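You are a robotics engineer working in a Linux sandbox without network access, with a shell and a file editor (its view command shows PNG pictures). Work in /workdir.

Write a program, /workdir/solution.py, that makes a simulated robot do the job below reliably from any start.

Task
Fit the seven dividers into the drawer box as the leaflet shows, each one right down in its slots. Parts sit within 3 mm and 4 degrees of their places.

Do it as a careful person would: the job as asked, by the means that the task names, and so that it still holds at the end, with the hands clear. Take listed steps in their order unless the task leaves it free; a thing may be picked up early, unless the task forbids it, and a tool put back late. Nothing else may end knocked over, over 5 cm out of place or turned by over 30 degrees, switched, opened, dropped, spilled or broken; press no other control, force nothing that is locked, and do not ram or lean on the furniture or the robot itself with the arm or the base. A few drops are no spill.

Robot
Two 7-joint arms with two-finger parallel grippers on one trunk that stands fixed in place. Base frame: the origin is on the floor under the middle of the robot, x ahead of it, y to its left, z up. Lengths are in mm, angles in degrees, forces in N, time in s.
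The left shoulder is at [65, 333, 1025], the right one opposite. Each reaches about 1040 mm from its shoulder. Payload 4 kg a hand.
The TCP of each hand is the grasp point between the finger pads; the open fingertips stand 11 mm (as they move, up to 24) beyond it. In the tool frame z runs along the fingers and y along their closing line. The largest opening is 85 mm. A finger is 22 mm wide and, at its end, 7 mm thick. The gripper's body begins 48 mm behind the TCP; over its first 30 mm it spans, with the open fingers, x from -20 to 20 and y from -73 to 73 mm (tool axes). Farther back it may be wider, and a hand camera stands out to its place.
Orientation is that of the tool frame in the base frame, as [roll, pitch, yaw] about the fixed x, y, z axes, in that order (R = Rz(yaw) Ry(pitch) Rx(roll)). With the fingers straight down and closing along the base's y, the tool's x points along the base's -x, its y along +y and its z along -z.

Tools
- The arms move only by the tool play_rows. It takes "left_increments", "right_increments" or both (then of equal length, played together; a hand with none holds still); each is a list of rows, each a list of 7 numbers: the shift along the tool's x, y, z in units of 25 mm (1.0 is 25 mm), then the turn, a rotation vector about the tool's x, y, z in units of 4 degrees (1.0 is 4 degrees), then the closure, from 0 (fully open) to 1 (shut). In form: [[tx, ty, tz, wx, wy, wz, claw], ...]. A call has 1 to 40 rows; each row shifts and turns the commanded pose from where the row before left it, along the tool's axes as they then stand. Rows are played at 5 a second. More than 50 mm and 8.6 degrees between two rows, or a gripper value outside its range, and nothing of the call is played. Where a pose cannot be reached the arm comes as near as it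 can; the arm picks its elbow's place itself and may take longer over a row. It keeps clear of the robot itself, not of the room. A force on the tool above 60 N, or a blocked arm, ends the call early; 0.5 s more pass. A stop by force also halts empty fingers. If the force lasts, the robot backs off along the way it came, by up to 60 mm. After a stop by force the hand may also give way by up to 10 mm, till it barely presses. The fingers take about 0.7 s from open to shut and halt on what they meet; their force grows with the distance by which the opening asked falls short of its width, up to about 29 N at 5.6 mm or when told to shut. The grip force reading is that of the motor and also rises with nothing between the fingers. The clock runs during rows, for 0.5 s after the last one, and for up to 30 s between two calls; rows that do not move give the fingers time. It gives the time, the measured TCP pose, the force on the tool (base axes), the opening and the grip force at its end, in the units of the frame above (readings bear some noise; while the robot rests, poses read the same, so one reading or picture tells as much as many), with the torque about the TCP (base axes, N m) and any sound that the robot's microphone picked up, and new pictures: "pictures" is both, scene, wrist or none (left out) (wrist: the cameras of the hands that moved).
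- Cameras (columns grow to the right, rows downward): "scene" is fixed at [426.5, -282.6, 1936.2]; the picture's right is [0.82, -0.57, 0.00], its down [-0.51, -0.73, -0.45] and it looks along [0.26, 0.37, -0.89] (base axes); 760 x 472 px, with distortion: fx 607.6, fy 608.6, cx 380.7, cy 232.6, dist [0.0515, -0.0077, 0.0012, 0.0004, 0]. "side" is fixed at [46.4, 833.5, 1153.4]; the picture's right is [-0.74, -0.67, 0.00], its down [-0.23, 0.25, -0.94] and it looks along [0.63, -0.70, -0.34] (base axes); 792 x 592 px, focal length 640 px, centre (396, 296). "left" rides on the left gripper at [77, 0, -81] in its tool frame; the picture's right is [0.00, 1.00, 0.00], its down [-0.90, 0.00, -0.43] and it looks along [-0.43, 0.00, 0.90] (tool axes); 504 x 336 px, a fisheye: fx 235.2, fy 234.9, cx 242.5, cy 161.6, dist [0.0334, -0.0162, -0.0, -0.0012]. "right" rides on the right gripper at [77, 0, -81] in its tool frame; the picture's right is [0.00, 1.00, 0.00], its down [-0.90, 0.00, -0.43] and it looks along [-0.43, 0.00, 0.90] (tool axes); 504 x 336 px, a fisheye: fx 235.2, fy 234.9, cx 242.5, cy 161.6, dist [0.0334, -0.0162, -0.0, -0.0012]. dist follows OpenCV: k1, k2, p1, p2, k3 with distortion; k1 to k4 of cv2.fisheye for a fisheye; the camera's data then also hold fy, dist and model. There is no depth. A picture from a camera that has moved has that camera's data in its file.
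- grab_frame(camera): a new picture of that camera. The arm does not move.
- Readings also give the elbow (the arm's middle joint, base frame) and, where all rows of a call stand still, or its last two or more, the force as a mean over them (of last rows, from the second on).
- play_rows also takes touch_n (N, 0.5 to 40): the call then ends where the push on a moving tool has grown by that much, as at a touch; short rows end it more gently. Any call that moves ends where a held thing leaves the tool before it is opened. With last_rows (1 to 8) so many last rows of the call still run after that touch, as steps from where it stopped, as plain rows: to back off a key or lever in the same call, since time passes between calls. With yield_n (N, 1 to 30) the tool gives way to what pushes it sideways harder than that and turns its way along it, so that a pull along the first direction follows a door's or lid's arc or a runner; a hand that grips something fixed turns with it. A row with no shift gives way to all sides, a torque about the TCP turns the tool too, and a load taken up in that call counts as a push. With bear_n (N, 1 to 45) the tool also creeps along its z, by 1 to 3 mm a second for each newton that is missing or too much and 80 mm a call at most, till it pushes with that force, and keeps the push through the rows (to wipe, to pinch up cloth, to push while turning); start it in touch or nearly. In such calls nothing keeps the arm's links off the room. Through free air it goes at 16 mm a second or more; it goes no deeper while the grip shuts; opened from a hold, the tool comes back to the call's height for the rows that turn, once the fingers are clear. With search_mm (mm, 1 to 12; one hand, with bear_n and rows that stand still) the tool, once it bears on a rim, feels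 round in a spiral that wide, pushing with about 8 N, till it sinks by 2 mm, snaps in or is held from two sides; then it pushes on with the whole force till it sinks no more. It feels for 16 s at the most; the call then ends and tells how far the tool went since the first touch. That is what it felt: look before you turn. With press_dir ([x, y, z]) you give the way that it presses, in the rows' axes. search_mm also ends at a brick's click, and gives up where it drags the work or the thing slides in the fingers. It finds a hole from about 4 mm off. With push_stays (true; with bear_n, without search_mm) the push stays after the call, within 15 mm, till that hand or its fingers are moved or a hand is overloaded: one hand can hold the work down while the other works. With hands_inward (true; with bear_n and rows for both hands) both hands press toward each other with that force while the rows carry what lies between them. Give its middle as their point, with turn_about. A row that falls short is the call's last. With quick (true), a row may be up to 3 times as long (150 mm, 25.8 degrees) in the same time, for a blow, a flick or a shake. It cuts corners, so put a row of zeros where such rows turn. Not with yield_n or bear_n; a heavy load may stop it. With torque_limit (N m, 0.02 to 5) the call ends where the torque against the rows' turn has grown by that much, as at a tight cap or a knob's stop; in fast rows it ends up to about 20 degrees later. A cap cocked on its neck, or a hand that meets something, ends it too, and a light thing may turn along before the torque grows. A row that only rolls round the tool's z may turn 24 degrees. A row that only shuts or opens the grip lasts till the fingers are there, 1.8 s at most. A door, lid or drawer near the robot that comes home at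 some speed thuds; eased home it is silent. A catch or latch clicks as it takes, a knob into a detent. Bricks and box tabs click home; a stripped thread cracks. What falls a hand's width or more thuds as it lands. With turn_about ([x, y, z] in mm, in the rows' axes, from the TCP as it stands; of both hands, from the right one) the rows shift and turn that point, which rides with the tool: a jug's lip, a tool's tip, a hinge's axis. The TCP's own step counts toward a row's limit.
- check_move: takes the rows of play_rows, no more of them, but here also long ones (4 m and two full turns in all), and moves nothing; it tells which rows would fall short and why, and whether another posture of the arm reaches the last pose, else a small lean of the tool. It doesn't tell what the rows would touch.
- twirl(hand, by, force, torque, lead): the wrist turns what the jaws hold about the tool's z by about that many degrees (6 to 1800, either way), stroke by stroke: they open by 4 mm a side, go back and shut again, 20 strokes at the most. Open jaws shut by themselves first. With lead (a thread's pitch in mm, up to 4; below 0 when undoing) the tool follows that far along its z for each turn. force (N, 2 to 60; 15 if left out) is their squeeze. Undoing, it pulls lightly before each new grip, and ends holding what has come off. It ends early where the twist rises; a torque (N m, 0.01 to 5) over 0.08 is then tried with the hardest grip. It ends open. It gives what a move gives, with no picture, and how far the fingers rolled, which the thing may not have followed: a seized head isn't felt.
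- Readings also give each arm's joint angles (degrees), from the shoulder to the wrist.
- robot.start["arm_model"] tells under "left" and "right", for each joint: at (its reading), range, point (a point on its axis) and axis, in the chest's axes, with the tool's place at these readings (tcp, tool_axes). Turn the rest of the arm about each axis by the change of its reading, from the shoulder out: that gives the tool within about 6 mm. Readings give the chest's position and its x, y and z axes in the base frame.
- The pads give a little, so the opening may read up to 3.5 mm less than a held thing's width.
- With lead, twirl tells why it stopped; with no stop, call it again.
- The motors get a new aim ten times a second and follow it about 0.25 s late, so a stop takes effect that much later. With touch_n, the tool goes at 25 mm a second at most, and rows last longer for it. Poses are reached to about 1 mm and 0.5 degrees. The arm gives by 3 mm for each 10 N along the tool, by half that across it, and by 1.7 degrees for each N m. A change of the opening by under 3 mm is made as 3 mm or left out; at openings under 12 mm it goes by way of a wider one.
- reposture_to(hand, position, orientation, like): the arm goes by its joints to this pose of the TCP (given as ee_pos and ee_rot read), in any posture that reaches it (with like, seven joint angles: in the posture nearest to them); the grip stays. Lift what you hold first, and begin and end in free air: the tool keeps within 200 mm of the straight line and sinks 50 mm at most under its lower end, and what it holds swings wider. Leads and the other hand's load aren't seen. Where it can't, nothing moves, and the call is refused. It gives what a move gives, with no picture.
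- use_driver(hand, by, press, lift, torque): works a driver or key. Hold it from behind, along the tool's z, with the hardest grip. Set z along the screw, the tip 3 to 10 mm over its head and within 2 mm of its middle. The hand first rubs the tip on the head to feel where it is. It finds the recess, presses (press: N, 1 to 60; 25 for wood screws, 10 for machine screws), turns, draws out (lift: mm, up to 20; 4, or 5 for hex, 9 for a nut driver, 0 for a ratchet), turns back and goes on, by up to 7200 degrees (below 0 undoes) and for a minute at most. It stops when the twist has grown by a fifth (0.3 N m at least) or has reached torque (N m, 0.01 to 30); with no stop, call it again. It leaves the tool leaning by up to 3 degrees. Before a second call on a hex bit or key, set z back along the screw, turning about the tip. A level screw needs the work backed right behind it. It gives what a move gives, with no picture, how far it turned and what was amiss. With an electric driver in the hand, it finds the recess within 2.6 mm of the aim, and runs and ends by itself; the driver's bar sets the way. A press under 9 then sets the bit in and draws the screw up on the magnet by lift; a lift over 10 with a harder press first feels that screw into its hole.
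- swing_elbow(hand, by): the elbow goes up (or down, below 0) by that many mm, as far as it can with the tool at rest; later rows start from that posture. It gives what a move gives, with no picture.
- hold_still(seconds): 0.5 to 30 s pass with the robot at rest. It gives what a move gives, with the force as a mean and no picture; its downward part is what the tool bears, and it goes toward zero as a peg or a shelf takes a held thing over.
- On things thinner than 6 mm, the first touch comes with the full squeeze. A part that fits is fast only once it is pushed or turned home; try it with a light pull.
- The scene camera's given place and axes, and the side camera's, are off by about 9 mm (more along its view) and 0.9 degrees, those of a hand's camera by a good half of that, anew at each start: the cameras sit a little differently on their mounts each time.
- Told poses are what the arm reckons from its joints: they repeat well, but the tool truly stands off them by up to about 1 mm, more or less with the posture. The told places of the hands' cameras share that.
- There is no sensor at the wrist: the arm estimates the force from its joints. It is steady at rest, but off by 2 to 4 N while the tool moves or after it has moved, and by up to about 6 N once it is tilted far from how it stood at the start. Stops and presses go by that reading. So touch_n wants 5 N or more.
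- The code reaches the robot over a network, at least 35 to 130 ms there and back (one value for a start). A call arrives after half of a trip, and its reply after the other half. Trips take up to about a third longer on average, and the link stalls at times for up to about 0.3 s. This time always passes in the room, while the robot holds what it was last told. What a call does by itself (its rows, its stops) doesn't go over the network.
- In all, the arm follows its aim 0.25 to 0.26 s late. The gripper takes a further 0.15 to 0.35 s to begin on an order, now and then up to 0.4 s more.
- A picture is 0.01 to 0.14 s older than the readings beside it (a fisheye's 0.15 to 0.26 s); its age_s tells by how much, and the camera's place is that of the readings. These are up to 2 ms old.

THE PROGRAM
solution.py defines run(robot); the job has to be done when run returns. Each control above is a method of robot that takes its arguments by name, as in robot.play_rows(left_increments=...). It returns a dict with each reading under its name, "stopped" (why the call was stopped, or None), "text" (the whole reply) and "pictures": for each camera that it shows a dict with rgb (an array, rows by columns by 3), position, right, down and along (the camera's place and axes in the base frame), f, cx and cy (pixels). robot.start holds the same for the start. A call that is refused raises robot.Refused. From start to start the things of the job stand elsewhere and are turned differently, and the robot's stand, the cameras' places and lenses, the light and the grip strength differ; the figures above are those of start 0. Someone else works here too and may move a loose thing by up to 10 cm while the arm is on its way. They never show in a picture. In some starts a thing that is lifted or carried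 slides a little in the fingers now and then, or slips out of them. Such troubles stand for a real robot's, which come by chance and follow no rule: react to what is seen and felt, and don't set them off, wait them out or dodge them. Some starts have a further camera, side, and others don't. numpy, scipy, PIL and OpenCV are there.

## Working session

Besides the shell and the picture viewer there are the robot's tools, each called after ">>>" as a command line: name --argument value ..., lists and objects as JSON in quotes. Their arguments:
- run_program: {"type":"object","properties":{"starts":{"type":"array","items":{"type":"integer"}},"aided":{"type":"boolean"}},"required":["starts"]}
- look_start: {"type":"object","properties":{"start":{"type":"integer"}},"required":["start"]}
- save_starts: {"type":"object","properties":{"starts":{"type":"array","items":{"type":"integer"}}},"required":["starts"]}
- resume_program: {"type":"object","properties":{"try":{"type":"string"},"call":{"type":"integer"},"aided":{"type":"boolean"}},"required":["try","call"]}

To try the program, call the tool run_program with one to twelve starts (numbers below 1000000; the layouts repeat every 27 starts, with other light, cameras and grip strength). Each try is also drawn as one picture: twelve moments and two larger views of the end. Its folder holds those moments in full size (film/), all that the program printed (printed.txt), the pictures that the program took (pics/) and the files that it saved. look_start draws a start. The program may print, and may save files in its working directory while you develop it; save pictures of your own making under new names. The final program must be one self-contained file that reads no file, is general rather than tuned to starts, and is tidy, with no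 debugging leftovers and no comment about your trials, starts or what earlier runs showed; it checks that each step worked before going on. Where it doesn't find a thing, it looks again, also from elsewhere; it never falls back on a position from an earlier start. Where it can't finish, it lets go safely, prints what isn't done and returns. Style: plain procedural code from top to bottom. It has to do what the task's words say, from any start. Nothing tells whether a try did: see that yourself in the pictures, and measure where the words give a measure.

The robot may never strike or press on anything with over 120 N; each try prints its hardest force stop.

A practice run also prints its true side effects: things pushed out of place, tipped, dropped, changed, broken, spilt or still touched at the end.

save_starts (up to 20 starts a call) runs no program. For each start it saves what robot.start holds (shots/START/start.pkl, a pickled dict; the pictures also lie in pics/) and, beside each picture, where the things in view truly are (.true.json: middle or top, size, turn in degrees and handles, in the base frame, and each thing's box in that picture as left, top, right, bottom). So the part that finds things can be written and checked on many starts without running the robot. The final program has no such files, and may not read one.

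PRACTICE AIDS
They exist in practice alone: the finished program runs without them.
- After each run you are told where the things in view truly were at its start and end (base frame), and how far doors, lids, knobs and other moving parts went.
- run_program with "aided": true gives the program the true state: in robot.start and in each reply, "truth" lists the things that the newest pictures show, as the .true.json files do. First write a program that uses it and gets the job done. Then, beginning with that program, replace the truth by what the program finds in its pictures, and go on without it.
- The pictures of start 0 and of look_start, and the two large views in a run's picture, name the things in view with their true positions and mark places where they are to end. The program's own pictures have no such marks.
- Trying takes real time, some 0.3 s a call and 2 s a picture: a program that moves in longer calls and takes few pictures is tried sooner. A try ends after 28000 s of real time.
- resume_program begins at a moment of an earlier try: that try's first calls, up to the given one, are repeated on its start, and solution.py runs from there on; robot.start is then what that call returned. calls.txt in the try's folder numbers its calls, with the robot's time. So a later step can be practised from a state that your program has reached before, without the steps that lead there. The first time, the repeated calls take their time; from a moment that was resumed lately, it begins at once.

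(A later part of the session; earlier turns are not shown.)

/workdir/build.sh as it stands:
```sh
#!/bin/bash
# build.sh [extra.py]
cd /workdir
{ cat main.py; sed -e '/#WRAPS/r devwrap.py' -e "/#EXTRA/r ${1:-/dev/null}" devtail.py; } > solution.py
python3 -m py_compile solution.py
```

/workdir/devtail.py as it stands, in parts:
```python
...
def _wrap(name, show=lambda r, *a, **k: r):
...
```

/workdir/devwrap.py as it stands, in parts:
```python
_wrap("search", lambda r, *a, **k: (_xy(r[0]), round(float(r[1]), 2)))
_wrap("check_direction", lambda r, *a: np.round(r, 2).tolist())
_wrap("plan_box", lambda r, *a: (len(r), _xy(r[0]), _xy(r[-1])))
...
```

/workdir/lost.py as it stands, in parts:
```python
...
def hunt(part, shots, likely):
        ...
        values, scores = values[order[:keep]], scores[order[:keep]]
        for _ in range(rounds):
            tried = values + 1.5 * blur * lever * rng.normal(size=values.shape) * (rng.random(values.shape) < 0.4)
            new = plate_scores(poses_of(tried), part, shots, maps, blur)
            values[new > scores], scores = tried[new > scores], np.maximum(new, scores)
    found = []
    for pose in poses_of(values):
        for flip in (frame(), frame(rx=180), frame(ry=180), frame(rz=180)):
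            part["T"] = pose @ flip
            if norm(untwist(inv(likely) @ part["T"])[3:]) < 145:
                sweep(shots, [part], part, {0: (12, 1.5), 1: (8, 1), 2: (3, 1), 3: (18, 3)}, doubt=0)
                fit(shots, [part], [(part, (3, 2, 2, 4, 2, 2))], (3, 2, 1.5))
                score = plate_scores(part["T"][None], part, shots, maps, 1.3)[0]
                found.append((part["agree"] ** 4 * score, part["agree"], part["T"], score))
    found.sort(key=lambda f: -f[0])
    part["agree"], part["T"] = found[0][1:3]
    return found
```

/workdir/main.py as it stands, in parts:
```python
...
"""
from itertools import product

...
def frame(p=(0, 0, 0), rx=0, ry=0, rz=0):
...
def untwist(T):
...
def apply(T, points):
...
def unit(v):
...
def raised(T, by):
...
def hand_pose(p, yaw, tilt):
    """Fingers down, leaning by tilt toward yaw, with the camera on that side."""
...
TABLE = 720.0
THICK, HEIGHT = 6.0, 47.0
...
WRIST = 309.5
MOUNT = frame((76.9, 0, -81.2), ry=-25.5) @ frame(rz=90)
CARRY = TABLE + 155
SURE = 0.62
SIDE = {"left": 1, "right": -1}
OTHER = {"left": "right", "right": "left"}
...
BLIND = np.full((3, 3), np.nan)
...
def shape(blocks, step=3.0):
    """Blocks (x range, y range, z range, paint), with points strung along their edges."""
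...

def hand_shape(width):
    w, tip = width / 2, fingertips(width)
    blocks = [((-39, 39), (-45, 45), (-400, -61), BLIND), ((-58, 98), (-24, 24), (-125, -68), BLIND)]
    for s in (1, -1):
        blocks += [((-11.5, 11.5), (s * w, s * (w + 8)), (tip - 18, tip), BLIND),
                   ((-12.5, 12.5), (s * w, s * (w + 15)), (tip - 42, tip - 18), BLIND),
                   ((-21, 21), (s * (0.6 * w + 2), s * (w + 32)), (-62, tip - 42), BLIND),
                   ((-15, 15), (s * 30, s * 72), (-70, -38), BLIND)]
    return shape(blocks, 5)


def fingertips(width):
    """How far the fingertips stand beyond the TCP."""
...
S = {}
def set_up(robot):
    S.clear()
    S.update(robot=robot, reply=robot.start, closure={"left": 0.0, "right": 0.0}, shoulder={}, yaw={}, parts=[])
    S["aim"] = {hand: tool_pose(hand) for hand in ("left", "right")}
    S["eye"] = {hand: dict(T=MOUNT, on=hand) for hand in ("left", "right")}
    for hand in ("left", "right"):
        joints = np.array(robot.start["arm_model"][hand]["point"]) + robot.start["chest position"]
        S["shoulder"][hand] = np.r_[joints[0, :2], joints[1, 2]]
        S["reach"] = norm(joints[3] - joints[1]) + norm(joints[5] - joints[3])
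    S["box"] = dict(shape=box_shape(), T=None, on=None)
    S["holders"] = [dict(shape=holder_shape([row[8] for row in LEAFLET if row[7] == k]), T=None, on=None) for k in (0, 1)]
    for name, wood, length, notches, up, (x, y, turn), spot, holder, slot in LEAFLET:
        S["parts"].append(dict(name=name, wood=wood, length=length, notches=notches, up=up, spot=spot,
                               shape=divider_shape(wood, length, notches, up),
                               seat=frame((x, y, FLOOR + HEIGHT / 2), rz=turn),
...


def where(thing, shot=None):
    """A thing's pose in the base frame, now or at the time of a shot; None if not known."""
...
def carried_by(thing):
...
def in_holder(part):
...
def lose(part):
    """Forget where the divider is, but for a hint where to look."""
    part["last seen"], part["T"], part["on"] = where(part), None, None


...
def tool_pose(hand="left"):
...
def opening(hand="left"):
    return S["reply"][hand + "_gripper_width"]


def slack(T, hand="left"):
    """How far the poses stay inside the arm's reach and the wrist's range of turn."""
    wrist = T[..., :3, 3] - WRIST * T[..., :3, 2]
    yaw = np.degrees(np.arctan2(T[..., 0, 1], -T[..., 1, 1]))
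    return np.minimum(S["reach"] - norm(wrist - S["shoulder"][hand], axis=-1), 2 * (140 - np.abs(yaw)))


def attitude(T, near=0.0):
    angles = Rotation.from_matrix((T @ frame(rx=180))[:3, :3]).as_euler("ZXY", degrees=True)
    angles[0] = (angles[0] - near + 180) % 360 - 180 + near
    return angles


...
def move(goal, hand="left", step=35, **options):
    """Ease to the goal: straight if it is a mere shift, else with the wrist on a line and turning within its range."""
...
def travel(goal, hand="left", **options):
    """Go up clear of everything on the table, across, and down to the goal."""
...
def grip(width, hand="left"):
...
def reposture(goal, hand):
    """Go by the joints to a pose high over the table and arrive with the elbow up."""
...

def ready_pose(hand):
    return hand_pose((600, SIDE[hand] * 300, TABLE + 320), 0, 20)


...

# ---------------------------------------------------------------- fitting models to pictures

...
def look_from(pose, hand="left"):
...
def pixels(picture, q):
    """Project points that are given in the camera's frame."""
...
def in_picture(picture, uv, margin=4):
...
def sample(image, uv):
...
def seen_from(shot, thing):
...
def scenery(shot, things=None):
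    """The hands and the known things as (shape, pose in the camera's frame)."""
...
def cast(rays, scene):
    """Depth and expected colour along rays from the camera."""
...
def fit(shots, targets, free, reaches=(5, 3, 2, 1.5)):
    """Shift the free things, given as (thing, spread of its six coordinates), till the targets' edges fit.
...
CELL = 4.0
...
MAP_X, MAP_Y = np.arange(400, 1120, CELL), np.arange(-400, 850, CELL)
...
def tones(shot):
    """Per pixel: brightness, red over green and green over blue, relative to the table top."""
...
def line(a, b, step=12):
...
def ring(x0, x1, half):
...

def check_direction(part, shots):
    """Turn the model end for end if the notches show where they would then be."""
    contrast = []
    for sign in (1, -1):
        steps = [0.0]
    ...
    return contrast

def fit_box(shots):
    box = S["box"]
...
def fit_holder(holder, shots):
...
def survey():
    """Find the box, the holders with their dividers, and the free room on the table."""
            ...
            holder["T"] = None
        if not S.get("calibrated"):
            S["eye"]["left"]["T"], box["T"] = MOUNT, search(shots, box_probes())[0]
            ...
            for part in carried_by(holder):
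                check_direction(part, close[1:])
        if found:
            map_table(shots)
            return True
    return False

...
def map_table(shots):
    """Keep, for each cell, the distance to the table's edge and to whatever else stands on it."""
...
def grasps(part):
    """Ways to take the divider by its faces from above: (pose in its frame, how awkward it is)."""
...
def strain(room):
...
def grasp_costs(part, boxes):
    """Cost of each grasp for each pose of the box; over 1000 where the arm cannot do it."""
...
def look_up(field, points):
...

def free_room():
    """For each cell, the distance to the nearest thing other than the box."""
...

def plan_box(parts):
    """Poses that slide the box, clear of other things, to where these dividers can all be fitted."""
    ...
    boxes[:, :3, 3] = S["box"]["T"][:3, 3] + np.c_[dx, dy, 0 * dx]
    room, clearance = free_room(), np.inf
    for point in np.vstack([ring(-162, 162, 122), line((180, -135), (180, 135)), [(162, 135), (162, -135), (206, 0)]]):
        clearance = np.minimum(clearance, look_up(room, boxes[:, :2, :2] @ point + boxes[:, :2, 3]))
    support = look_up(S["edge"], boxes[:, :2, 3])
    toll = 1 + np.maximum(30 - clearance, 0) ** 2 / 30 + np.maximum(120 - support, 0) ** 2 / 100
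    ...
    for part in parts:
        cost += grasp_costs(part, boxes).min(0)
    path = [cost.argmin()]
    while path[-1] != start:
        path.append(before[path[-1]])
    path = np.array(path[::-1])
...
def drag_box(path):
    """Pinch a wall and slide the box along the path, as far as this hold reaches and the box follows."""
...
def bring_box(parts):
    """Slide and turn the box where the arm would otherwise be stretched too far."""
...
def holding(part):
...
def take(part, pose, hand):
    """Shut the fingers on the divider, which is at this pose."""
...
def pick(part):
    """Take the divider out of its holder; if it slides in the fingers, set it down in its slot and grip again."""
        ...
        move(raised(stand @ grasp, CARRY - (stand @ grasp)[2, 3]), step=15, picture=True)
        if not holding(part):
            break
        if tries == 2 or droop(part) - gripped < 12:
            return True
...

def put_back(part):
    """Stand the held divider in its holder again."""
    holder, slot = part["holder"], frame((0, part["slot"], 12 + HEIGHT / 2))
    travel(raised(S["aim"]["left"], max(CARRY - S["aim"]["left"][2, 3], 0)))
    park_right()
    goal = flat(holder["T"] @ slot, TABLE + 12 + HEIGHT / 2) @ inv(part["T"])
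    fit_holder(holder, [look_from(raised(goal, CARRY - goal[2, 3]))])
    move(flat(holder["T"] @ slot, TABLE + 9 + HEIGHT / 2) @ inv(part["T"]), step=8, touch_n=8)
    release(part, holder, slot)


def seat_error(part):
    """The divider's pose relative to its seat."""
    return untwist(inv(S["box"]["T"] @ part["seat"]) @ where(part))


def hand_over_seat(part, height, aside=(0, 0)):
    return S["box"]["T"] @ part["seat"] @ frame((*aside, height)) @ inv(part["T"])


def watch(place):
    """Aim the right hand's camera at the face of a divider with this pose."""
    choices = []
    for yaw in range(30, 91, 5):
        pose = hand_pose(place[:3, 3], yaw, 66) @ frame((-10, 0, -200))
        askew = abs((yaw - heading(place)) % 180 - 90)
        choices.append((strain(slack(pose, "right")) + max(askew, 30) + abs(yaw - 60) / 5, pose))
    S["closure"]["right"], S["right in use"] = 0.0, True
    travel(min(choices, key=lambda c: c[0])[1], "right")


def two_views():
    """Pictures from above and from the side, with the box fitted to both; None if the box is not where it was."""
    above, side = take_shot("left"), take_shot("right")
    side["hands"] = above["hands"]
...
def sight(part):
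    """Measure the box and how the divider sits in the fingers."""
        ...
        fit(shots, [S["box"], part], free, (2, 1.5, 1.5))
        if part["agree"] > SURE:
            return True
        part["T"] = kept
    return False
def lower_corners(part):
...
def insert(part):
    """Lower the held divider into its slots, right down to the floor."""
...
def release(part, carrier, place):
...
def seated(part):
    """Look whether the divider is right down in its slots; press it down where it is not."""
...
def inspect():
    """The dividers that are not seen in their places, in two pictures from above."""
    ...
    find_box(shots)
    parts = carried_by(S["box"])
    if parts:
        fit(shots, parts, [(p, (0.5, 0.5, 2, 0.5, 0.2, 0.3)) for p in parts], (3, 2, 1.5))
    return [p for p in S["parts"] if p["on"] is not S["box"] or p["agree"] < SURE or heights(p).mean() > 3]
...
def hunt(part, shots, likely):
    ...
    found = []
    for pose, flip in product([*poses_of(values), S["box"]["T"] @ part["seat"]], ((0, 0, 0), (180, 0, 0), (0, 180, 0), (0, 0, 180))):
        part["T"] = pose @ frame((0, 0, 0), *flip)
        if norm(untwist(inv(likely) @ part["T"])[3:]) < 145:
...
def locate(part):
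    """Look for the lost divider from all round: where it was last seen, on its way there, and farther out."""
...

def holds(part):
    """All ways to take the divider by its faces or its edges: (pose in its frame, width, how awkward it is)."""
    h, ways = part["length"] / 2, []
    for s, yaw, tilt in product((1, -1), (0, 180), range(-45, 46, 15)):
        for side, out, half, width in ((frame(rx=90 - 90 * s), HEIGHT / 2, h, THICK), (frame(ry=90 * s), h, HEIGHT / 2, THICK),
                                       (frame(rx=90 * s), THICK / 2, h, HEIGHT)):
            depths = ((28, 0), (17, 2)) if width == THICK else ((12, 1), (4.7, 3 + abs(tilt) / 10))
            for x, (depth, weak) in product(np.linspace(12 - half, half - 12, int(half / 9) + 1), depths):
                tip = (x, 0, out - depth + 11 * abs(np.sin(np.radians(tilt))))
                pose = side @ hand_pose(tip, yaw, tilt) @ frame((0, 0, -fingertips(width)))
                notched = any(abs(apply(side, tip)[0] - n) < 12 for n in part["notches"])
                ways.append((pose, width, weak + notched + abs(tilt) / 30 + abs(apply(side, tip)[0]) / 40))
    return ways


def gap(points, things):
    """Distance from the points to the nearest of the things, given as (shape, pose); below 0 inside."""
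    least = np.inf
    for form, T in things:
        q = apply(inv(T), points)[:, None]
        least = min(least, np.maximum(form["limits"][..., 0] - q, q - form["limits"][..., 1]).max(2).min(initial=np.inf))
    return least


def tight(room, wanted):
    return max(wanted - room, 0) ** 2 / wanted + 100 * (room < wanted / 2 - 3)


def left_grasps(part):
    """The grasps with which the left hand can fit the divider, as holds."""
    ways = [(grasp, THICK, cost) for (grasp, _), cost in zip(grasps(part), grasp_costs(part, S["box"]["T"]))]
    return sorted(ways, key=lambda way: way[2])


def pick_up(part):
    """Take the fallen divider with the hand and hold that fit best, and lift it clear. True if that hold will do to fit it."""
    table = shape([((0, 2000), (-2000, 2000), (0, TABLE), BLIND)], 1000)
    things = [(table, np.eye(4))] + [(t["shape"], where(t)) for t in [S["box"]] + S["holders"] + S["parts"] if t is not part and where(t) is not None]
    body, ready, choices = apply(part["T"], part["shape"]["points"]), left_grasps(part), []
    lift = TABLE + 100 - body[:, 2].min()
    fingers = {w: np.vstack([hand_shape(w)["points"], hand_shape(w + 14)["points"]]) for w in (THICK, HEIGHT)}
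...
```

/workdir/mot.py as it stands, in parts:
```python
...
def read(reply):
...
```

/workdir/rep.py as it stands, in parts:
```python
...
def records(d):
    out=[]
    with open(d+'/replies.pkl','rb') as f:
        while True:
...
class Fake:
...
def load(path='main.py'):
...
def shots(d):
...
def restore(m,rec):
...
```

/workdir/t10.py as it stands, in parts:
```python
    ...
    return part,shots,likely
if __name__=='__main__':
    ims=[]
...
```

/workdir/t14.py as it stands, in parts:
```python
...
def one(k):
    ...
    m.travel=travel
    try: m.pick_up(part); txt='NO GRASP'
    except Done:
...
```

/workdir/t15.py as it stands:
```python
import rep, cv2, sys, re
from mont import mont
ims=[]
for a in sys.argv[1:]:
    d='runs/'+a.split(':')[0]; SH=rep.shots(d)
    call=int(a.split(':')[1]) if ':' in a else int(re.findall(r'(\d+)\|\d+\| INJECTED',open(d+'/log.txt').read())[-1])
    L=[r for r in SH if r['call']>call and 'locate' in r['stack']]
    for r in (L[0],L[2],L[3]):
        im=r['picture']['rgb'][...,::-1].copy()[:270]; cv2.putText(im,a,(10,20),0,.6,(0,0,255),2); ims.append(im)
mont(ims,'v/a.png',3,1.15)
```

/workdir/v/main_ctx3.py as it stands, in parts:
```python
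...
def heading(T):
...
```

```bash
cd /workdir && python3 - <<'EOF'
import re
s=open('main.py').read()
def sub(a,b,n=1):
    global s
    assert s.count(a)>=1,(a,s.count(a))
    assert n!=1 or s.count(a)==1,(a,s.count(a))
    s=s.replace(a,b)
def cut(start,end,new):
    global s
    i=s.index(start); j=s.index(end,i) if end else len(s)
    s=s[:i]+new+s[j:]
sub("shoulder={}, yaw={}, parts=[]","shoulder={}, parts=[]")
cut("def slack(","def attitude(",'''def slack(T, hand="left"):
    """How far the poses stay inside the arm's reach and the wrist's range of turn."""
    wrist = T[..., :3, 3] - WRIST * T[..., :3, 2] - S["shoulder"][hand]
    yaw = np.degrees(np.arctan2(T[..., 1, 0] + T[..., 0, 1], T[..., 0, 0] - T[..., 1, 1]))
    turn = np.maximum(np.abs(yaw), np.abs(yaw - np.degrees(np.arctan2(wrist[..., 1], wrist[..., 0]))) - 15)
    return np.minimum(S["reach"] - norm(wrist, axis=-1), 2 * (140 - turn))


''')
cut("def ready_pose(","# ---------------------------------------------------------------- fitting models",'''def rest_at(goal, hand):
    """Bring the hand to a pose high over the table, unless it is there."""
    if np.abs(untwist(inv(goal) @ tool_pose(hand))).max() > 5:
        if tool_pose(hand)[2, 3] < TABLE + 250 or not reposture(goal, hand):
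            travel(goal, hand)
            reposture(goal, hand)


def park(hand):
    rest_at(hand_pose((420, SIDE[hand] * 480, TABLE + 280), -SIDE[hand] * 20, 25), hand)


def stand_ready(hand):
    rest_at(hand_pose((600, SIDE[hand] * 300, TABLE + 320), 0, 20), hand)


''')
sub("def hand_shape(width):","@cache\ndef hand_shape(width):")
sub("from itertools import product","from functools import cache\nfrom itertools import product")
sub('''    S["closure"]["right"], S["right in use"] = 0.0, True
''','''    S["closure"]["right"] = 0.0
''')
cut("def seat_error(","def hand_over_seat(","")
cut("def check_direction(","def fit_box(",'''def check_direction(part, shots, flips):
    """Flip the model if the notches show where they would then be. True if it was right as it was."""
    kept, contrast = part["T"], []
    for flip in flips:
        steps = [0.0]
        for shot in shots:
            T, scene = seen_from(shot, part) @ flip, scenery(shot)
            face = np.sign(inv(T)[1, 3]) * THICK / 2
            heights = (12, 17, 21) if part["up"] else (-3, -6, -12, -18)
            q = [apply(T, [(x + dx, face, z) for x in part["notches"] for z in heights]) for dx in (-8, 0, 8)]
            uv = [pixels(shot["picture"], p) for p in q]
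            shown = in_picture(shot["picture"], uv[1])
            for p in q:
                shown &= cast(unit(p), scene)[0] > norm(p, axis=1) - 1
            a, b, c = (sample(tones(shot), u[shown]) * [1, 2, 2] for u in uv)
            steps += list(np.minimum(norm(b - a, axis=1), norm(b - c, axis=1)))
        contrast.append(np.mean(steps))
    if max(contrast) > 3 * contrast[0] + 0.1 > 0.1:
        part["T"] = kept @ flips[np.argmax(contrast)]
    return part["T"] is kept


''')
sub("check_direction(part, close[1:])","check_direction(part, close[1:], FLIPS[:2])")
sub('''CARRY = TABLE + 155
''','''FLIPS = [frame(), frame(rz=180), frame(rx=180), frame(ry=180)]
CARRY = TABLE + 155
''')
sub('''((0, 0, 0), (180, 0, 0), (0, 180, 0), (0, 0, 180))):
        part["T"] = pose @ frame((0, 0, 0), *flip)''','''FLIPS):
        part["T"] = pose @ flip''')
cut("def free_room(","def plan_box(",'''def room_round(things):
    """For each cell, the distance to the nearest of the things that lie on the table; below 0 inside."""
    taken = np.zeros((len(MAP_X), len(MAP_Y)), bool)
    for thing in things:
        if where(thing) is not None and not isinstance(thing["on"], str):
            points = apply(where(thing), thing["shape"]["points"])
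            cells = np.rint((points[:, 1::-1] - [MAP_Y[0], MAP_X[0]]) / CELL).astype(np.int32)
            taken |= cv2.fillConvexPoly(np.zeros(taken.shape, np.uint8), cv2.convexHull(cells), 1) > 0
    return CELL * (ndimage.distance_transform_edt(~taken) - ndimage.distance_transform_edt(taken))


def free_room():
    """For each cell, the distance to the nearest thing other than the box."""
    return np.minimum(S["clutter"], room_round(S["holders"] + [p for p in S["parts"] if p["on"] is not S["box"]]))


def box_clearance(boxes, room):
    corners = [(162, 135), (162, -135), (206, 0)]
    rim = np.vstack([ring(-162, 162, 122), line((180, -135), (180, 135)), corners])
    return np.min([look_up(room, boxes[:, :2, :2] @ point + boxes[:, :2, 3]) for point in rim], 0)


''')
cut("    room, clearance = free_room(), np.inf","    support = look_up",'''    clearance = box_clearance(boxes, free_room())
''')
sub('''        cost += grasp_costs(part, boxes).min(0)
''','''        cost += grasp_costs(part, boxes).min(0)
        if part["on"] is None:
            cost += 2 * np.maximum(60 - box_clearance(boxes, room_round([part])), 0)
''')
cut("def put_back(","def hand_over_seat(",'''def put_back(part):
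    """Stand the held divider in its holder again. False if it can't be done with this hold."""
    holder = part["holder"]
    slot = max((frame((0, part["slot"], 12 + HEIGHT / 2)) @ flip for flip in FLIPS[:2]),
               key=lambda slot: slack(holder["T"] @ slot @ inv(part["T"])))
    goal = holder["T"] @ slot @ inv(part["T"])
    if part["on"] != "left" or goal[2, 2] > -0.6 or slack(goal) < 5:
        return False
    if not fit_holder(holder, [look_from(raised(goal, CARRY - goal[2, 3]))]) or not holding(part):
        return False
    move(raised(holder["T"] @ slot @ inv(part["T"]), -3), step=8, touch_n=8)
    release(part, holder, slot)
    return True


def lay_down(part):
    """Let go of the held divider on the most open spot of the table that the hand reaches."""
    hand, body, choices = part["on"], apply(part["T"], part["shape"]["points"][::10]), []
    room = np.minimum(np.minimum(free_room(), room_round([S["box"]])), S["edge"])
    for x, y, yaw, tilt in product(range(540, 900, 20), range(-380, 800, 30), range(-90, 91, 30), range(-45, 46, 15)):
        pose = hand_pose((x, y, 0), yaw, tilt)
        points = apply(pose, body)
        pose = raised(pose, TABLE - points[:, 2].min())
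        if slack(pose, hand) > 20:
            choices.append((np.ptp(points[:, 2]) - min(look_up(room, points).min(), 80), pose))
    pose = min(choices, key=lambda c: c[0])[1]
    travel(raised(pose, 110), hand)
    move(pose, hand, step=8, touch_n=8)
    lose(part)
    grip(opening(hand) + 20, hand)
    move(raised(S["aim"][hand], 110), hand, step=12)


''')
sub('''        if part["agree"] > SURE:
            return True
        part["T"] = kept''','''        if part["agree"] > SURE:
            return "last seen" not in part or check_direction(part, shots[1:], FLIPS)
        part["T"] = kept''')
sub('''        if not holding(part):
            return False
        if sight(part):''','''        if not holding(part) or hand_over_seat(part, 0)[:3, 2] @ tool_pose()[:3, 2] < 0.9:
            return False
        if sight(part):''')
cut("def holds(",None,'''def holds(part):
    """All ways to take the divider by its faces or its edges: (pose in its frame, width, how awkward it is)."""
    h, ways = part["length"] / 2, []
    for s, yaw, tilt in product((1, -1), (0, 180), range(-45, 46, 15)):
        for side, out, half, width in ((frame(rx=90 - 90 * s), HEIGHT / 2, h, THICK), (frame(ry=90 * s), h, HEIGHT / 2, THICK),
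                                       (frame(rx=90 * s), THICK / 2, h, HEIGHT)):
            depths = ((28, 0), (17, 2)) if width == THICK else ((12, 1), (4.7, 3 + abs(tilt) / 10))
            for x, (depth, weak) in product(np.linspace(12 - half, half - 12, int(half / 9) + 1), depths):
                tip = (x, 0, out - depth + 11 * abs(np.sin(np.radians(tilt))))
                pose = side @ hand_pose(tip, yaw, tilt) @ frame((0, 0, -fingertips(width)))
                notched = any(abs(apply(side, tip)[0] - n) < 12 for n in part["notches"])
                ways.append((pose, width, weak + notched + abs(tilt) / 30 + abs(apply(side, tip)[0]) / 40))
    return ways


def fitting_holds(part):
    """The grasps with which the left hand can fit the divider, as holds."""
    return [(grasp, THICK, cost) for (grasp, _), cost in zip(grasps(part), grasp_costs(part, S["box"]["T"])) if cost < 500]


def held_right(part):
    return part["on"] == "left" and any(np.abs(untwist(part["T"] @ hold)).max() < 8 for hold, _, _ in fitting_holds(part))


def gap(points, things):
    """Distance from the points to the nearest of the things, given as (shape, pose); below 0 inside."""
    least = np.inf
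    for form, T in things:
        q = apply(inv(T), points)[:, None]
        least = min(least, np.maximum(form["limits"][..., 0] - q, q - form["limits"][..., 1]).max(2).min(initial=np.inf))
    return least


def tight(room, wanted):
    return max(wanted - room, 0) ** 2 / wanted + 100 * (room < wanted / 2 - 3)


def twisted(turns, hand):
    """How awkward these attitudes are for a hand that reaches in between the arms."""
    ahead, upright = turns[:, :, 2] @ (0.46, -0.65 * SIDE[hand], -0.6), turns[:, :, 0] @ (0.866, 0, 0.5)
    return 15 * (1 - ahead) ** 2 + (1 - upright) ** 2 + 100 * ((ahead < 0.55) | (upright < -0.45))


def passes(giver, held, width, ways):
    """Ways for the other hand to take over, best first: (cost, its hold, the divider's pose between the arms)."""
    turns, choices = Rotation.random(20000, random_state=0).as_matrix(), []
    effort = twisted(turns @ held[:3, :3], giver)
    turns, effort, giving, taking = turns[effort < 100], effort[effort < 100], hand_shape(width + 16), hand_shape(24)
    for hold, across, awkward in ways:
        cost = effort + twisted(turns @ hold[:3, :3], OTHER[giver])
        if across == THICK and cost.min() < 100:
            place = np.eye(4)
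            place[:3, :3] = turns[cost.argmin()]
            place[:3, 3] = (630, 0, TABLE + 320) - place[:3, :3] @ (held[:3, 3] + hold[:3, 3]) / 2
            room = min(gap(apply(held, giving["points"]), [(taking, hold)]), gap(apply(hold, taking["points"]), [(giving, held)]))
            choices.append((awkward + cost.min() + tight(room, 16), hold, place))
    return sorted([c for c in choices if c[0] < 100], key=lambda c: c[0])


def onward(part, hand, hold, width):
    """What it will cost to get from this hold of the right hand to one that will do to fit the divider."""
    if hand == "left":
        return 0
    return min([c[0] for c in passes(hand, hold, width, fitting_holds(part))] + [20])


def pick_up(part):
    """Take the fallen divider with the hand and hold that fit best, and lift it clear. False if no hold fits."""
    table = shape([((0, 2000), (-2000, 2000), (0, TABLE), BLIND)], 1000)
    things = [(table, np.eye(4))] + [(t["shape"], where(t)) for t in [S["box"]] + S["holders"] + S["parts"] if t is not part]
    body, choices = apply(part["T"], part["shape"]["points"]), []
    lift = TABLE + 100 - body[:, 2].min()
    for hand, ways, extra in (("left", fitting_holds(part), 0), ("right", holds(part), 3), ("left", holds(part), 14)):
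        for hold, width, awkward in ways:
            pose = part["T"] @ hold
            room = min(slack(pose, hand), slack(raised(pose, lift), hand))
            if pose[2, 2] < -0.45 and room > 12:
                points = apply(pose, np.vstack([hand_shape(width)["points"], hand_shape(width + 12)["points"]]))
                points = points[points[:, 2] < TABLE + 130]
                cost = extra + awkward + strain(room) / 3 + tight(gap(points, things), 4) + 10 * (look_up(S["clutter"], points).min() < -20)
                choices.append((cost, hand, hold, width))
    choices = sorted([c for c in choices if c[0] < 100], key=lambda c: c[0])[:60]
    if not choices:
        return False
    _, hand, hold, width = min(choices, key=lambda c: c[0] + onward(part, *c[1:]))
    ways = [np.array([x, y, 1]) for x, y in product((0, -0.7, 0.7), repeat=2)]
    way = max(ways, key=lambda d: sum(min(gap(body + s * d, things), 0) for s in (8, 16, 24, 32)) - 2 * norm(d))
    park(OTHER[hand])
    pose, S["closure"][hand] = part["T"] @ hold, 1 - (width + 12) / 85
    if travel(pose @ frame((0, 0, -45)), hand):
        move(pose, hand, step=5, touch_n=9)
    if norm(tool_pose(hand)[:3, 3] - pose[:3, 3]) < 4 and take(part, part["T"], hand):
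        move(frame(32 * way) @ S["aim"][hand], hand, step=6, rest=0, touch_n=15)
        move(raised(S["aim"][hand], max(lift - 32, 0)), hand, step=15, rest=0)
    else:
        grip(width + 12, hand)
        move(S["aim"][hand] @ frame((0, 0, -45)), hand, step=10)
    return True


def hand_over(part):
    """Pass the divider to the other hand, if possible so that the left one gets it the right way."""
    giver, held = part["on"], inv(part["T"])
    taker, width, back = OTHER[giver], THICK if opening(giver) < 25 else HEIGHT, frame((0, 0, -200))
    choices = passes(giver, held, width, fitting_holds(part)) if taker == "left" else []
    choices += sorted(passes(giver, held, width, holds(part))[:150], key=lambda c: c[0] + onward(part, taker, c[1], THICK))
    stand_ready(giver)
    for _, hold, place in choices[:4]:
        park(taker)
        if holding(part) and reposture(place @ held, giver) and reposture(place @ hold @ back, taker):
            grip(30, taker)
            move(where(part) @ hold @ frame((0, 0, -60)), taker, rest=0)
            if holding(part) and move(where(part) @ hold, taker, step=8, touch_n=12):
                take(part, where(part), taker)
            empty = OTHER[part["on"]]
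            grip(opening(empty) + 16, empty)
            move(S["aim"][empty] @ back, empty, step=15, rest=0)
            park(empty)
            return


def retrieve(part):
    """Find the fallen divider and get it into the left hand, unless it has fallen into its place. False if there is no way."""
    if not locate(part):
        return False
    off = apply(inv(S["box"]["T"] @ part["seat"]) @ part["T"], lower_corners(part)) - lower_corners(part)
    if norm(off, axis=1).max() < 3:
        part["on"], part["T"] = S["box"], part["seat"]
        return True
    if not pick_up(part):
        path = plan_box([part])
        if look_up(room_round([S["box"]]), part["T"][:3, 3]) < -20 or len(path) < 2:
            return False
        drag_box(path)
    for _ in range(4):
        if part["on"] and holding(part) and not held_right(part):
            hand_over(part)
    if part["on"] and holding(part):
        stand_ready(part["on"])
        if not held_right(part):
            lay_down(part)
    else:
        lose(part)
    return True


# ---------------------------------------------------------------- the job

def fit_divider(part, waiting):
    """Try till the divider is seen right down in its slots. False if that fails."""
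    for _ in range(7):
        park("right")
        if not S["surveyed"] and not survey():
            return False
        if in_holder(part):
            S["surveyed"] = bring_box(waiting) and (pick(part) or not in_holder(part))
        elif not retrieve(part):
            return False
        elif part["on"] is S["box"]:
            return True
        if part["on"] != "left":
            continue
        if insert(part):
            release(part, S["box"], part["seat"])
            if seated(part):
                return True
            lose(part)
        elif holding(part):
            park("right")
            if not put_back(part):
                lay_down(part)
            S["surveyed"] = False
        else:
            lose(part)
    return False


def run(robot):
    set_up(robot)
    park("right")
    stand_ready("left")
    for k, part in enumerate(S["parts"]):
        if not fit_divider(part, S["parts"][k:]):
            break
    park("right")
    missing = inspect() if carried_by(S["box"]) else S["parts"]
    stand_ready("left")
    print("Not done: " + ", ".join(p["name"] for p in missing) if missing else "All seven dividers are down in their slots.")
''')
sub('''shoulder={}, parts=[])''','''shoulder={}, parts=[], calibrated=False, surveyed=False)''')
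sub('''if not S.get("calibrated"):''','''if not S["calibrated"]:''')
sub('''            map_table(shots)
            return True''','''            map_table(shots)
            S["surveyed"] = True
            return True''')
sub('''    parts = carried_by(S["box"])
    if parts:
        fit(shots, parts, [(p, (0.5, 0.5, 2, 0.5, 0.2, 0.3)) for p in parts], (3, 2, 1.5))''','''    parts = carried_by(S["box"])
    fit(shots, parts, [(p, (0.5, 0.5, 2, 0.5, 0.2, 0.3)) for p in parts], (3, 2, 1.5))''')
sub('''    part["last seen"], part["T"], part["on"] = where(part), None, None''','''    part["last seen"], part["T"], part["on"] = where(part), None, None''')
open('main.py','w').write(s)
w=open('devwrap.py').read()
w='def seat_error(part): return untwist(inv(S["box"]["T"] @ part["seat"]) @ where(part))\n'+w.replace('_wrap("check_direction", lambda r, *a: np.round(r, 2).tolist())','_wrap("check_direction"); _wrap("lay_down")')
open('devwrap.py','w').write(w)
EOF
python3 --version; python3 -m pyflakes main.py 2>/dev/null; grep -n "park_right\|ready_pose\|right in use\|left_grasps" main.py
cat > t16.py <<'EOF'
# offline: grasp + handover planning on the drops found in a run
import rep, pickle, numpy as np, time, sys, re, os, glob
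from multiprocessing import Pool
np.set_printoptions(precision=1, suppress=True, linewidth=200)
m=rep.load(); S=m.S
def collect(pattern):
    out=[]
    for d in sorted(glob.glob(pattern)):
        L=open(d+'/log.txt').read().split('\n'); SH=None; seen=[]
        for i,l in enumerate(L):
            if '| locate' in l and l.strip().endswith('True'):
                h=[x for x in L[:i] if '| hunt' in x][-1]; call=int(h.split('|')[0]); v=[float(x) for x in re.findall(r'-?\d+\.\d*',h.split('True')[1])][1:]
                name=h.split('hunt ')[1].split(' True')[0]
                if any(n==name and np.linalg.norm(np.subtract(p,v[:3]))<6 for n,p in seen): continue
                seen.append((name,v[:3]))
                SH=SH or rep.shots(d); rec=[r for r in SH if r['call']<=call][-1]
                out.append(dict(d=d,call=call,name=name,T=m.frame(v[:3],*v[3:]),v=v,rec=dict(rec,picture=None)))
    return out
def setup(c):
    if S.get('d')!=c['d']:
        with open(c['d']+'/replies.pkl','rb') as f: m.set_up(rep.Fake([pickle.load(f)]))
        S['d']=c['d']
    rep.restore(m,c['rec']); part=[p for p in S['parts'] if p['name']==c['name']][0]
    part['T'],part['on']=c['T'],None
    S['clutter']=np.full((len(m.MAP_X),len(m.MAP_Y)),100.); S['edge']=np.minimum(m.MAP_X[:,None]-510+0*m.MAP_Y,200).clip(0)
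    return part
class Done(Exception): pass
def one(k):
    c=cases[k]; t0=time.time(); part=setup(c); out={}
    if any(p['T'] is None or isinstance(p['on'],str) for p in S['parts']): return '%2d skip'%k
    def stop(*a,**kw): out.clear(); out.update(sys._getframe(1).f_locals); raise Done
    m.park=stop; m.stand_ready=stop
    try:
        m.pick_up(part); txt='NO GRASP'
        path=m.plan_box([part]); txt+=' inside %.0f path %d %s'%(m.look_up(m.room_round([S['box']]),part['T'][:3,3]),len(path),m.untwist(m.inv(path[0])@path[-1]))
    except Done:
        hold=out['hold']; txt='%s w%d cost %.1f att %s'%(out['hand'][0],out['width'],out['_'],m.attitude(c['T']@hold).round())
        part['T'],part['on']=m.inv(hold),out['hand']; S['reply']=dict(S['reply'],**{out['hand']+'_gripper_width':out['width']})
        for _ in range(4):
            if m.held_right(part): txt+=' OK'; break
            try: m.hand_over(part)
            except Done:
                if not out['choices']: txt+=' NO PASS'; break
                cost,hold,place=out['choices'][0]
                txt+=' -> %s %.1f'%(out['taker'][0],cost)
                if V: txt+=' [z %s x %s | z %s x %s]'%((place@out['held'])[:3,2],(place@out['held'])[:3,0],(place@hold)[:3,2],(place@hold)[:3,0])
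                part['T'],part['on']=m.inv(hold),out['taker']; S['reply'][out['taker']+'_gripper_width']=6
    return '%2d %s:%d %-9s %s %s %.0fs'%(k,c['d'][14:],c['call'],c['name'][:9],np.round(c['v']).astype(int),txt,time.time()-t0)
V=False
if os.path.exists('v/cases17.pkl'): cases=pickle.load(open('v/cases17.pkl','rb'))
else: cases=collect('runs/017_start*'); pickle.dump(cases,open('v/cases17.pkl','wb'))
if __name__=='__main__':
    ks=[int(a) for a in sys.argv[1:]] or range(len(cases))
    with Pool(2) as p:
        for r in p.imap(one,ks): print(r,flush=True)
EOF
OMP_NUM_THREADS=1 timeout 560 python3 t16.py
```

```text
Python 3.13.15
 0 10:33 light lon [724 380 779  91   0 -41] l w47 cost 15.2 att [-41.   1.   0.] -> r 3.3 -> l 0.7 OK 16s
 1 15:33 light lon [754 394 780  91   0 -42] l w47 cost 16.1 att [-42.   1. -15.] -> r 2.9 -> l 1.8 OK 13s
 2 16:97 first cro [699 260 798   0  -1 -21] l w6 cost 0.0 att [-21.   0. -26.] OK 2s
 3 16:141 second cr [686 120 779 -91  -2 -20] l w47 cost 15.0 att [-20.  -1.  -2.] -> r 2.2 -> l 1.2 OK 11s
 4 16:237 light sho [ 732    9  741 -116    6   10] NO GRASP inside 28 path 10 [  0.  -0.   0.  -0.  -0. -30.] 3s
 5 18:57 dark long [735 341 798   0   0 -51] l w6 cost 0.0 att [-51.   0. -25.] OK 3s
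 6 18:101 first cro [758  27 744   0   0 -16] l w6 cost 18.9 att [-16.   0. -30.] -> r 2.9 -> l 0.7 OK 14s
 7 18:215 light sho [784 153 756 112  23  52] NO GRASP inside -68 path 9 [ 40.7  59.5   0.   -0.   -0.  -25. ] 5s
 8 19:86 dark long [711 541 754   0   0  -5] l w6 cost 0.3 att [ -5.  -0. -25.] OK 4s
 9 19:128 first cro [700  37 743   0   0   6] r w6 cost 6.3 att [  6.  -0. -60.] -> l 1.3 OK 7s
10 21:50 light lon [769 463 800   0   1 -19] l w6 cost 0.5 att [-19.  -0. -24.] OK 3s
11 21:188 light sho [742 194 759 -95 -37   8] l w47 cost 18.0 att [ 5. -4. -7.] -> r 1.1 -> l 2.0 OK 7s
12 22:133 second cr [ 673 -128  752   82    0   -9] r w47 cost 7.1 att [ -9.  -8. -15.] -> l 4.9 OK 7s
13 23:70 dark long [719 355 799   0   0 -49] l w6 cost 0.0 att [-49.   0. -25.] OK 3s
14 24:62 dark long [738 537 749 -90   0   7] l w47 cost 16.5 att [ 7.  0. -0.] -> r 2.0 -> l 1.2 OK 16s
15 24:148 first cro [693   0 756   0   0   1] l w6 cost 0.0 att [  1.  -0. -25.] OK 4s
16 24:191 second cr [ 716   40  736 -127    0   -6] r w6 cost 11.6 att [-6. 53.  0.] -> l 1.8 OK 6s
17 24:248 bridge di [725 474 743   0   0   8] l w6 cost 3.0 att [ 8.  0. -0.] OK 1s
18 24:291 light sho [716  57 725 -89   2  -6] NO GRASP inside 18 path 23 [ 4.3 29.7  0.   0.   0.  60. ] 2s
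19 26:132 second cr [661 -30 769  47   0  -2] r w6 cost 6.0 att [-2. 47.  0.] -> l 3.3 OK 8s
20 7:141 bridge di [718 379 772   0   0   5] l w6 cost 0.0 att [  5.  -0. -25.] OK 2s
21 7:183 light sho [730 120 777 -13 -89  10] r w47 cost 5.9 att [ 86.   1. -60.] -> l 0.1 OK 4s
22 8:49 light lon [760 427 800   0   1 -29] l w6 cost 0.2 att [-29.  -0. -24.] OK 2s
23 8:88 dark long [745 473 743   0   0  -3] l w6 cost 5.0 att [-3.  0. -5.] OK 4s
24 8:132 first cro [712 336 798   0   0   2] l w6 cost 0.0 att [  2.  -0. -25.] OK 2s
25 8:204 bridge di [724 468 730 -75   1   4] NO GRASP inside 24 path 12 [63.1 56.7  0.   0.  -0.  -0. ] 2s
```

```bash
cd /workdir && cat > t17.py <<'EOF'
import t16, numpy as np, sys
from t16 import m,S,cases
from itertools import product
c=cases[int(sys.argv[1])]; part=t16.setup(c); T=part['T']
B=m.inv(S['box']['T']); h=part['length']/2
print('box',S['box']['T'][:3,3],m.heading(S['box']['T'])); print(m.apply(B@T,[(x*h,0,z*23.5) for x in(-1,1) for z in (-1,1)]))
table = m.shape([((0, 2000), (-2000, 2000), (0, m.TABLE), m.BLIND)], 1000)
things = [(table, np.eye(4))] + [(t["shape"], m.where(t)) for t in [S["box"]] + S["holders"] + S["parts"] if t is not part]
res=[]
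for hold,w,a in m.holds(part):
    pose=T@hold
    if pose[2,2]<-0.2:
        P=m.apply(pose,np.vstack([m.hand_shape(w)['points'],m.hand_shape(w+12)['points']])); P=P[P[:,2]<m.TABLE+130]
        res.append((m.gap(P,things),w,pose[2,2],m.slack(pose),m.slack(pose,'right'),m.apply(hold,(0,0,m.fingertips(w))),hold[:3,2]))
for r in sorted(res,key=lambda r:-r[0])[:14]: print('%.1f w%d z%.2f L%.0f R%.0f'%r[:5],r[5],r[6])
EOF
python3 t17.py 7; python3 t15.py 017_start18:210
```

```text
box [716.5 251.5 720.5] -89.32474306517813
[[118.1  22.5  63.3]
 [150.8  52.3  47.4]
 [ 47.1  79.7  24.7]
 [ 79.8 109.5   8.8]]
-2.0 w47 z-0.93 L-136 R-219 [7.5 1.1 0. ] [ 0.3 -1.  -0. ]
-2.0 w47 z-0.93 L-136 R-219 [7.5 1.1 0. ] [ 0.3 -1.  -0. ]
-2.2 w47 z-0.86 L-167 R-282 [-7.5 -1.7 -0. ] [ 0. -1. -0.]
-2.2 w47 z-0.86 L-167 R-282 [-7.5 -1.7 -0. ] [ 0. -1. -0.]
-2.4 w47 z-0.55 L-223 R-396 [-22.5   3.8   0. ] [-0.5 -0.9 -0. ]
-2.4 w47 z-0.55 L-223 R-396 [-22.5   3.8   0. ] [-0.5 -0.9 -0. ]
-2.6 w6 z-0.51 L108 R42 [-29.3   0.  -11.5] [ 0.7 -0.   0.7]
-2.6 w6 z-0.51 L70 R92 [-29.3   0.  -11.5] [0.7 0.  0.7]
-2.6 w47 z-0.73 L-203 R-351 [-7.5  1.1  0. ] [-0.3 -1.  -0. ]
-2.6 w47 z-0.73 L-203 R-351 [-7.5  1.1  0. ] [-0.3 -1.  -0. ]
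-2.6 w6 z-0.49 L109 R20 [-7.5 -0.  -1. ] [0.5 0.  0.9]
-2.6 w6 z-0.49 L91 R17 [-7.5 -0.  -1. ] [0.5 0.  0.9]
-2.6 w47 z-0.55 L-212 R-379 [-37.5  -3.5  -0. ] [-0.5 -0.9 -0. ]
-2.7 w47 z-0.93 L-137 R-227 [22.5 -6.2 -0. ] [ 0.3 -1.  -0. ]
```

View /workdir/v/a.png

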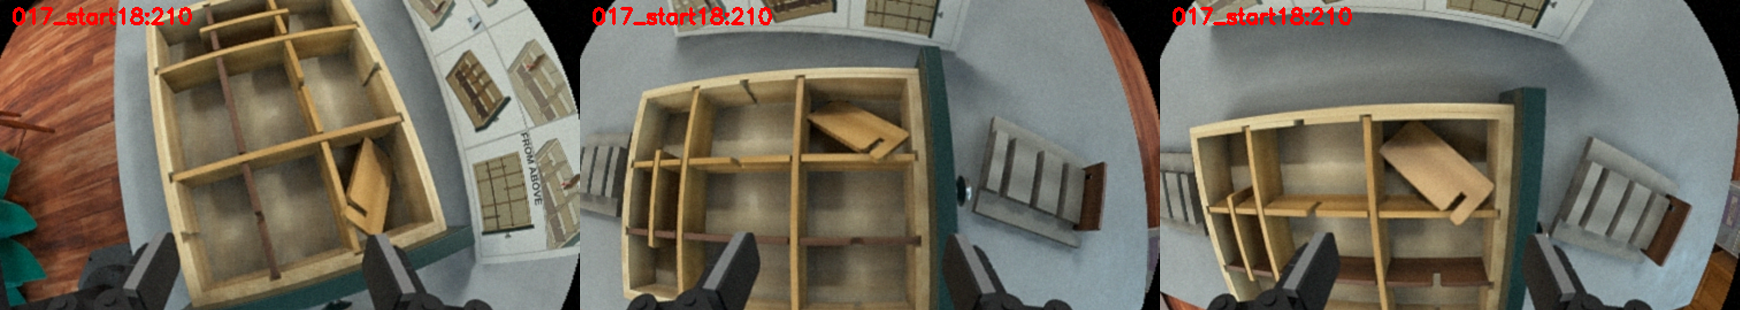

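```bash
cd /workdir && ./build.sh
```

```text
(no output)
```

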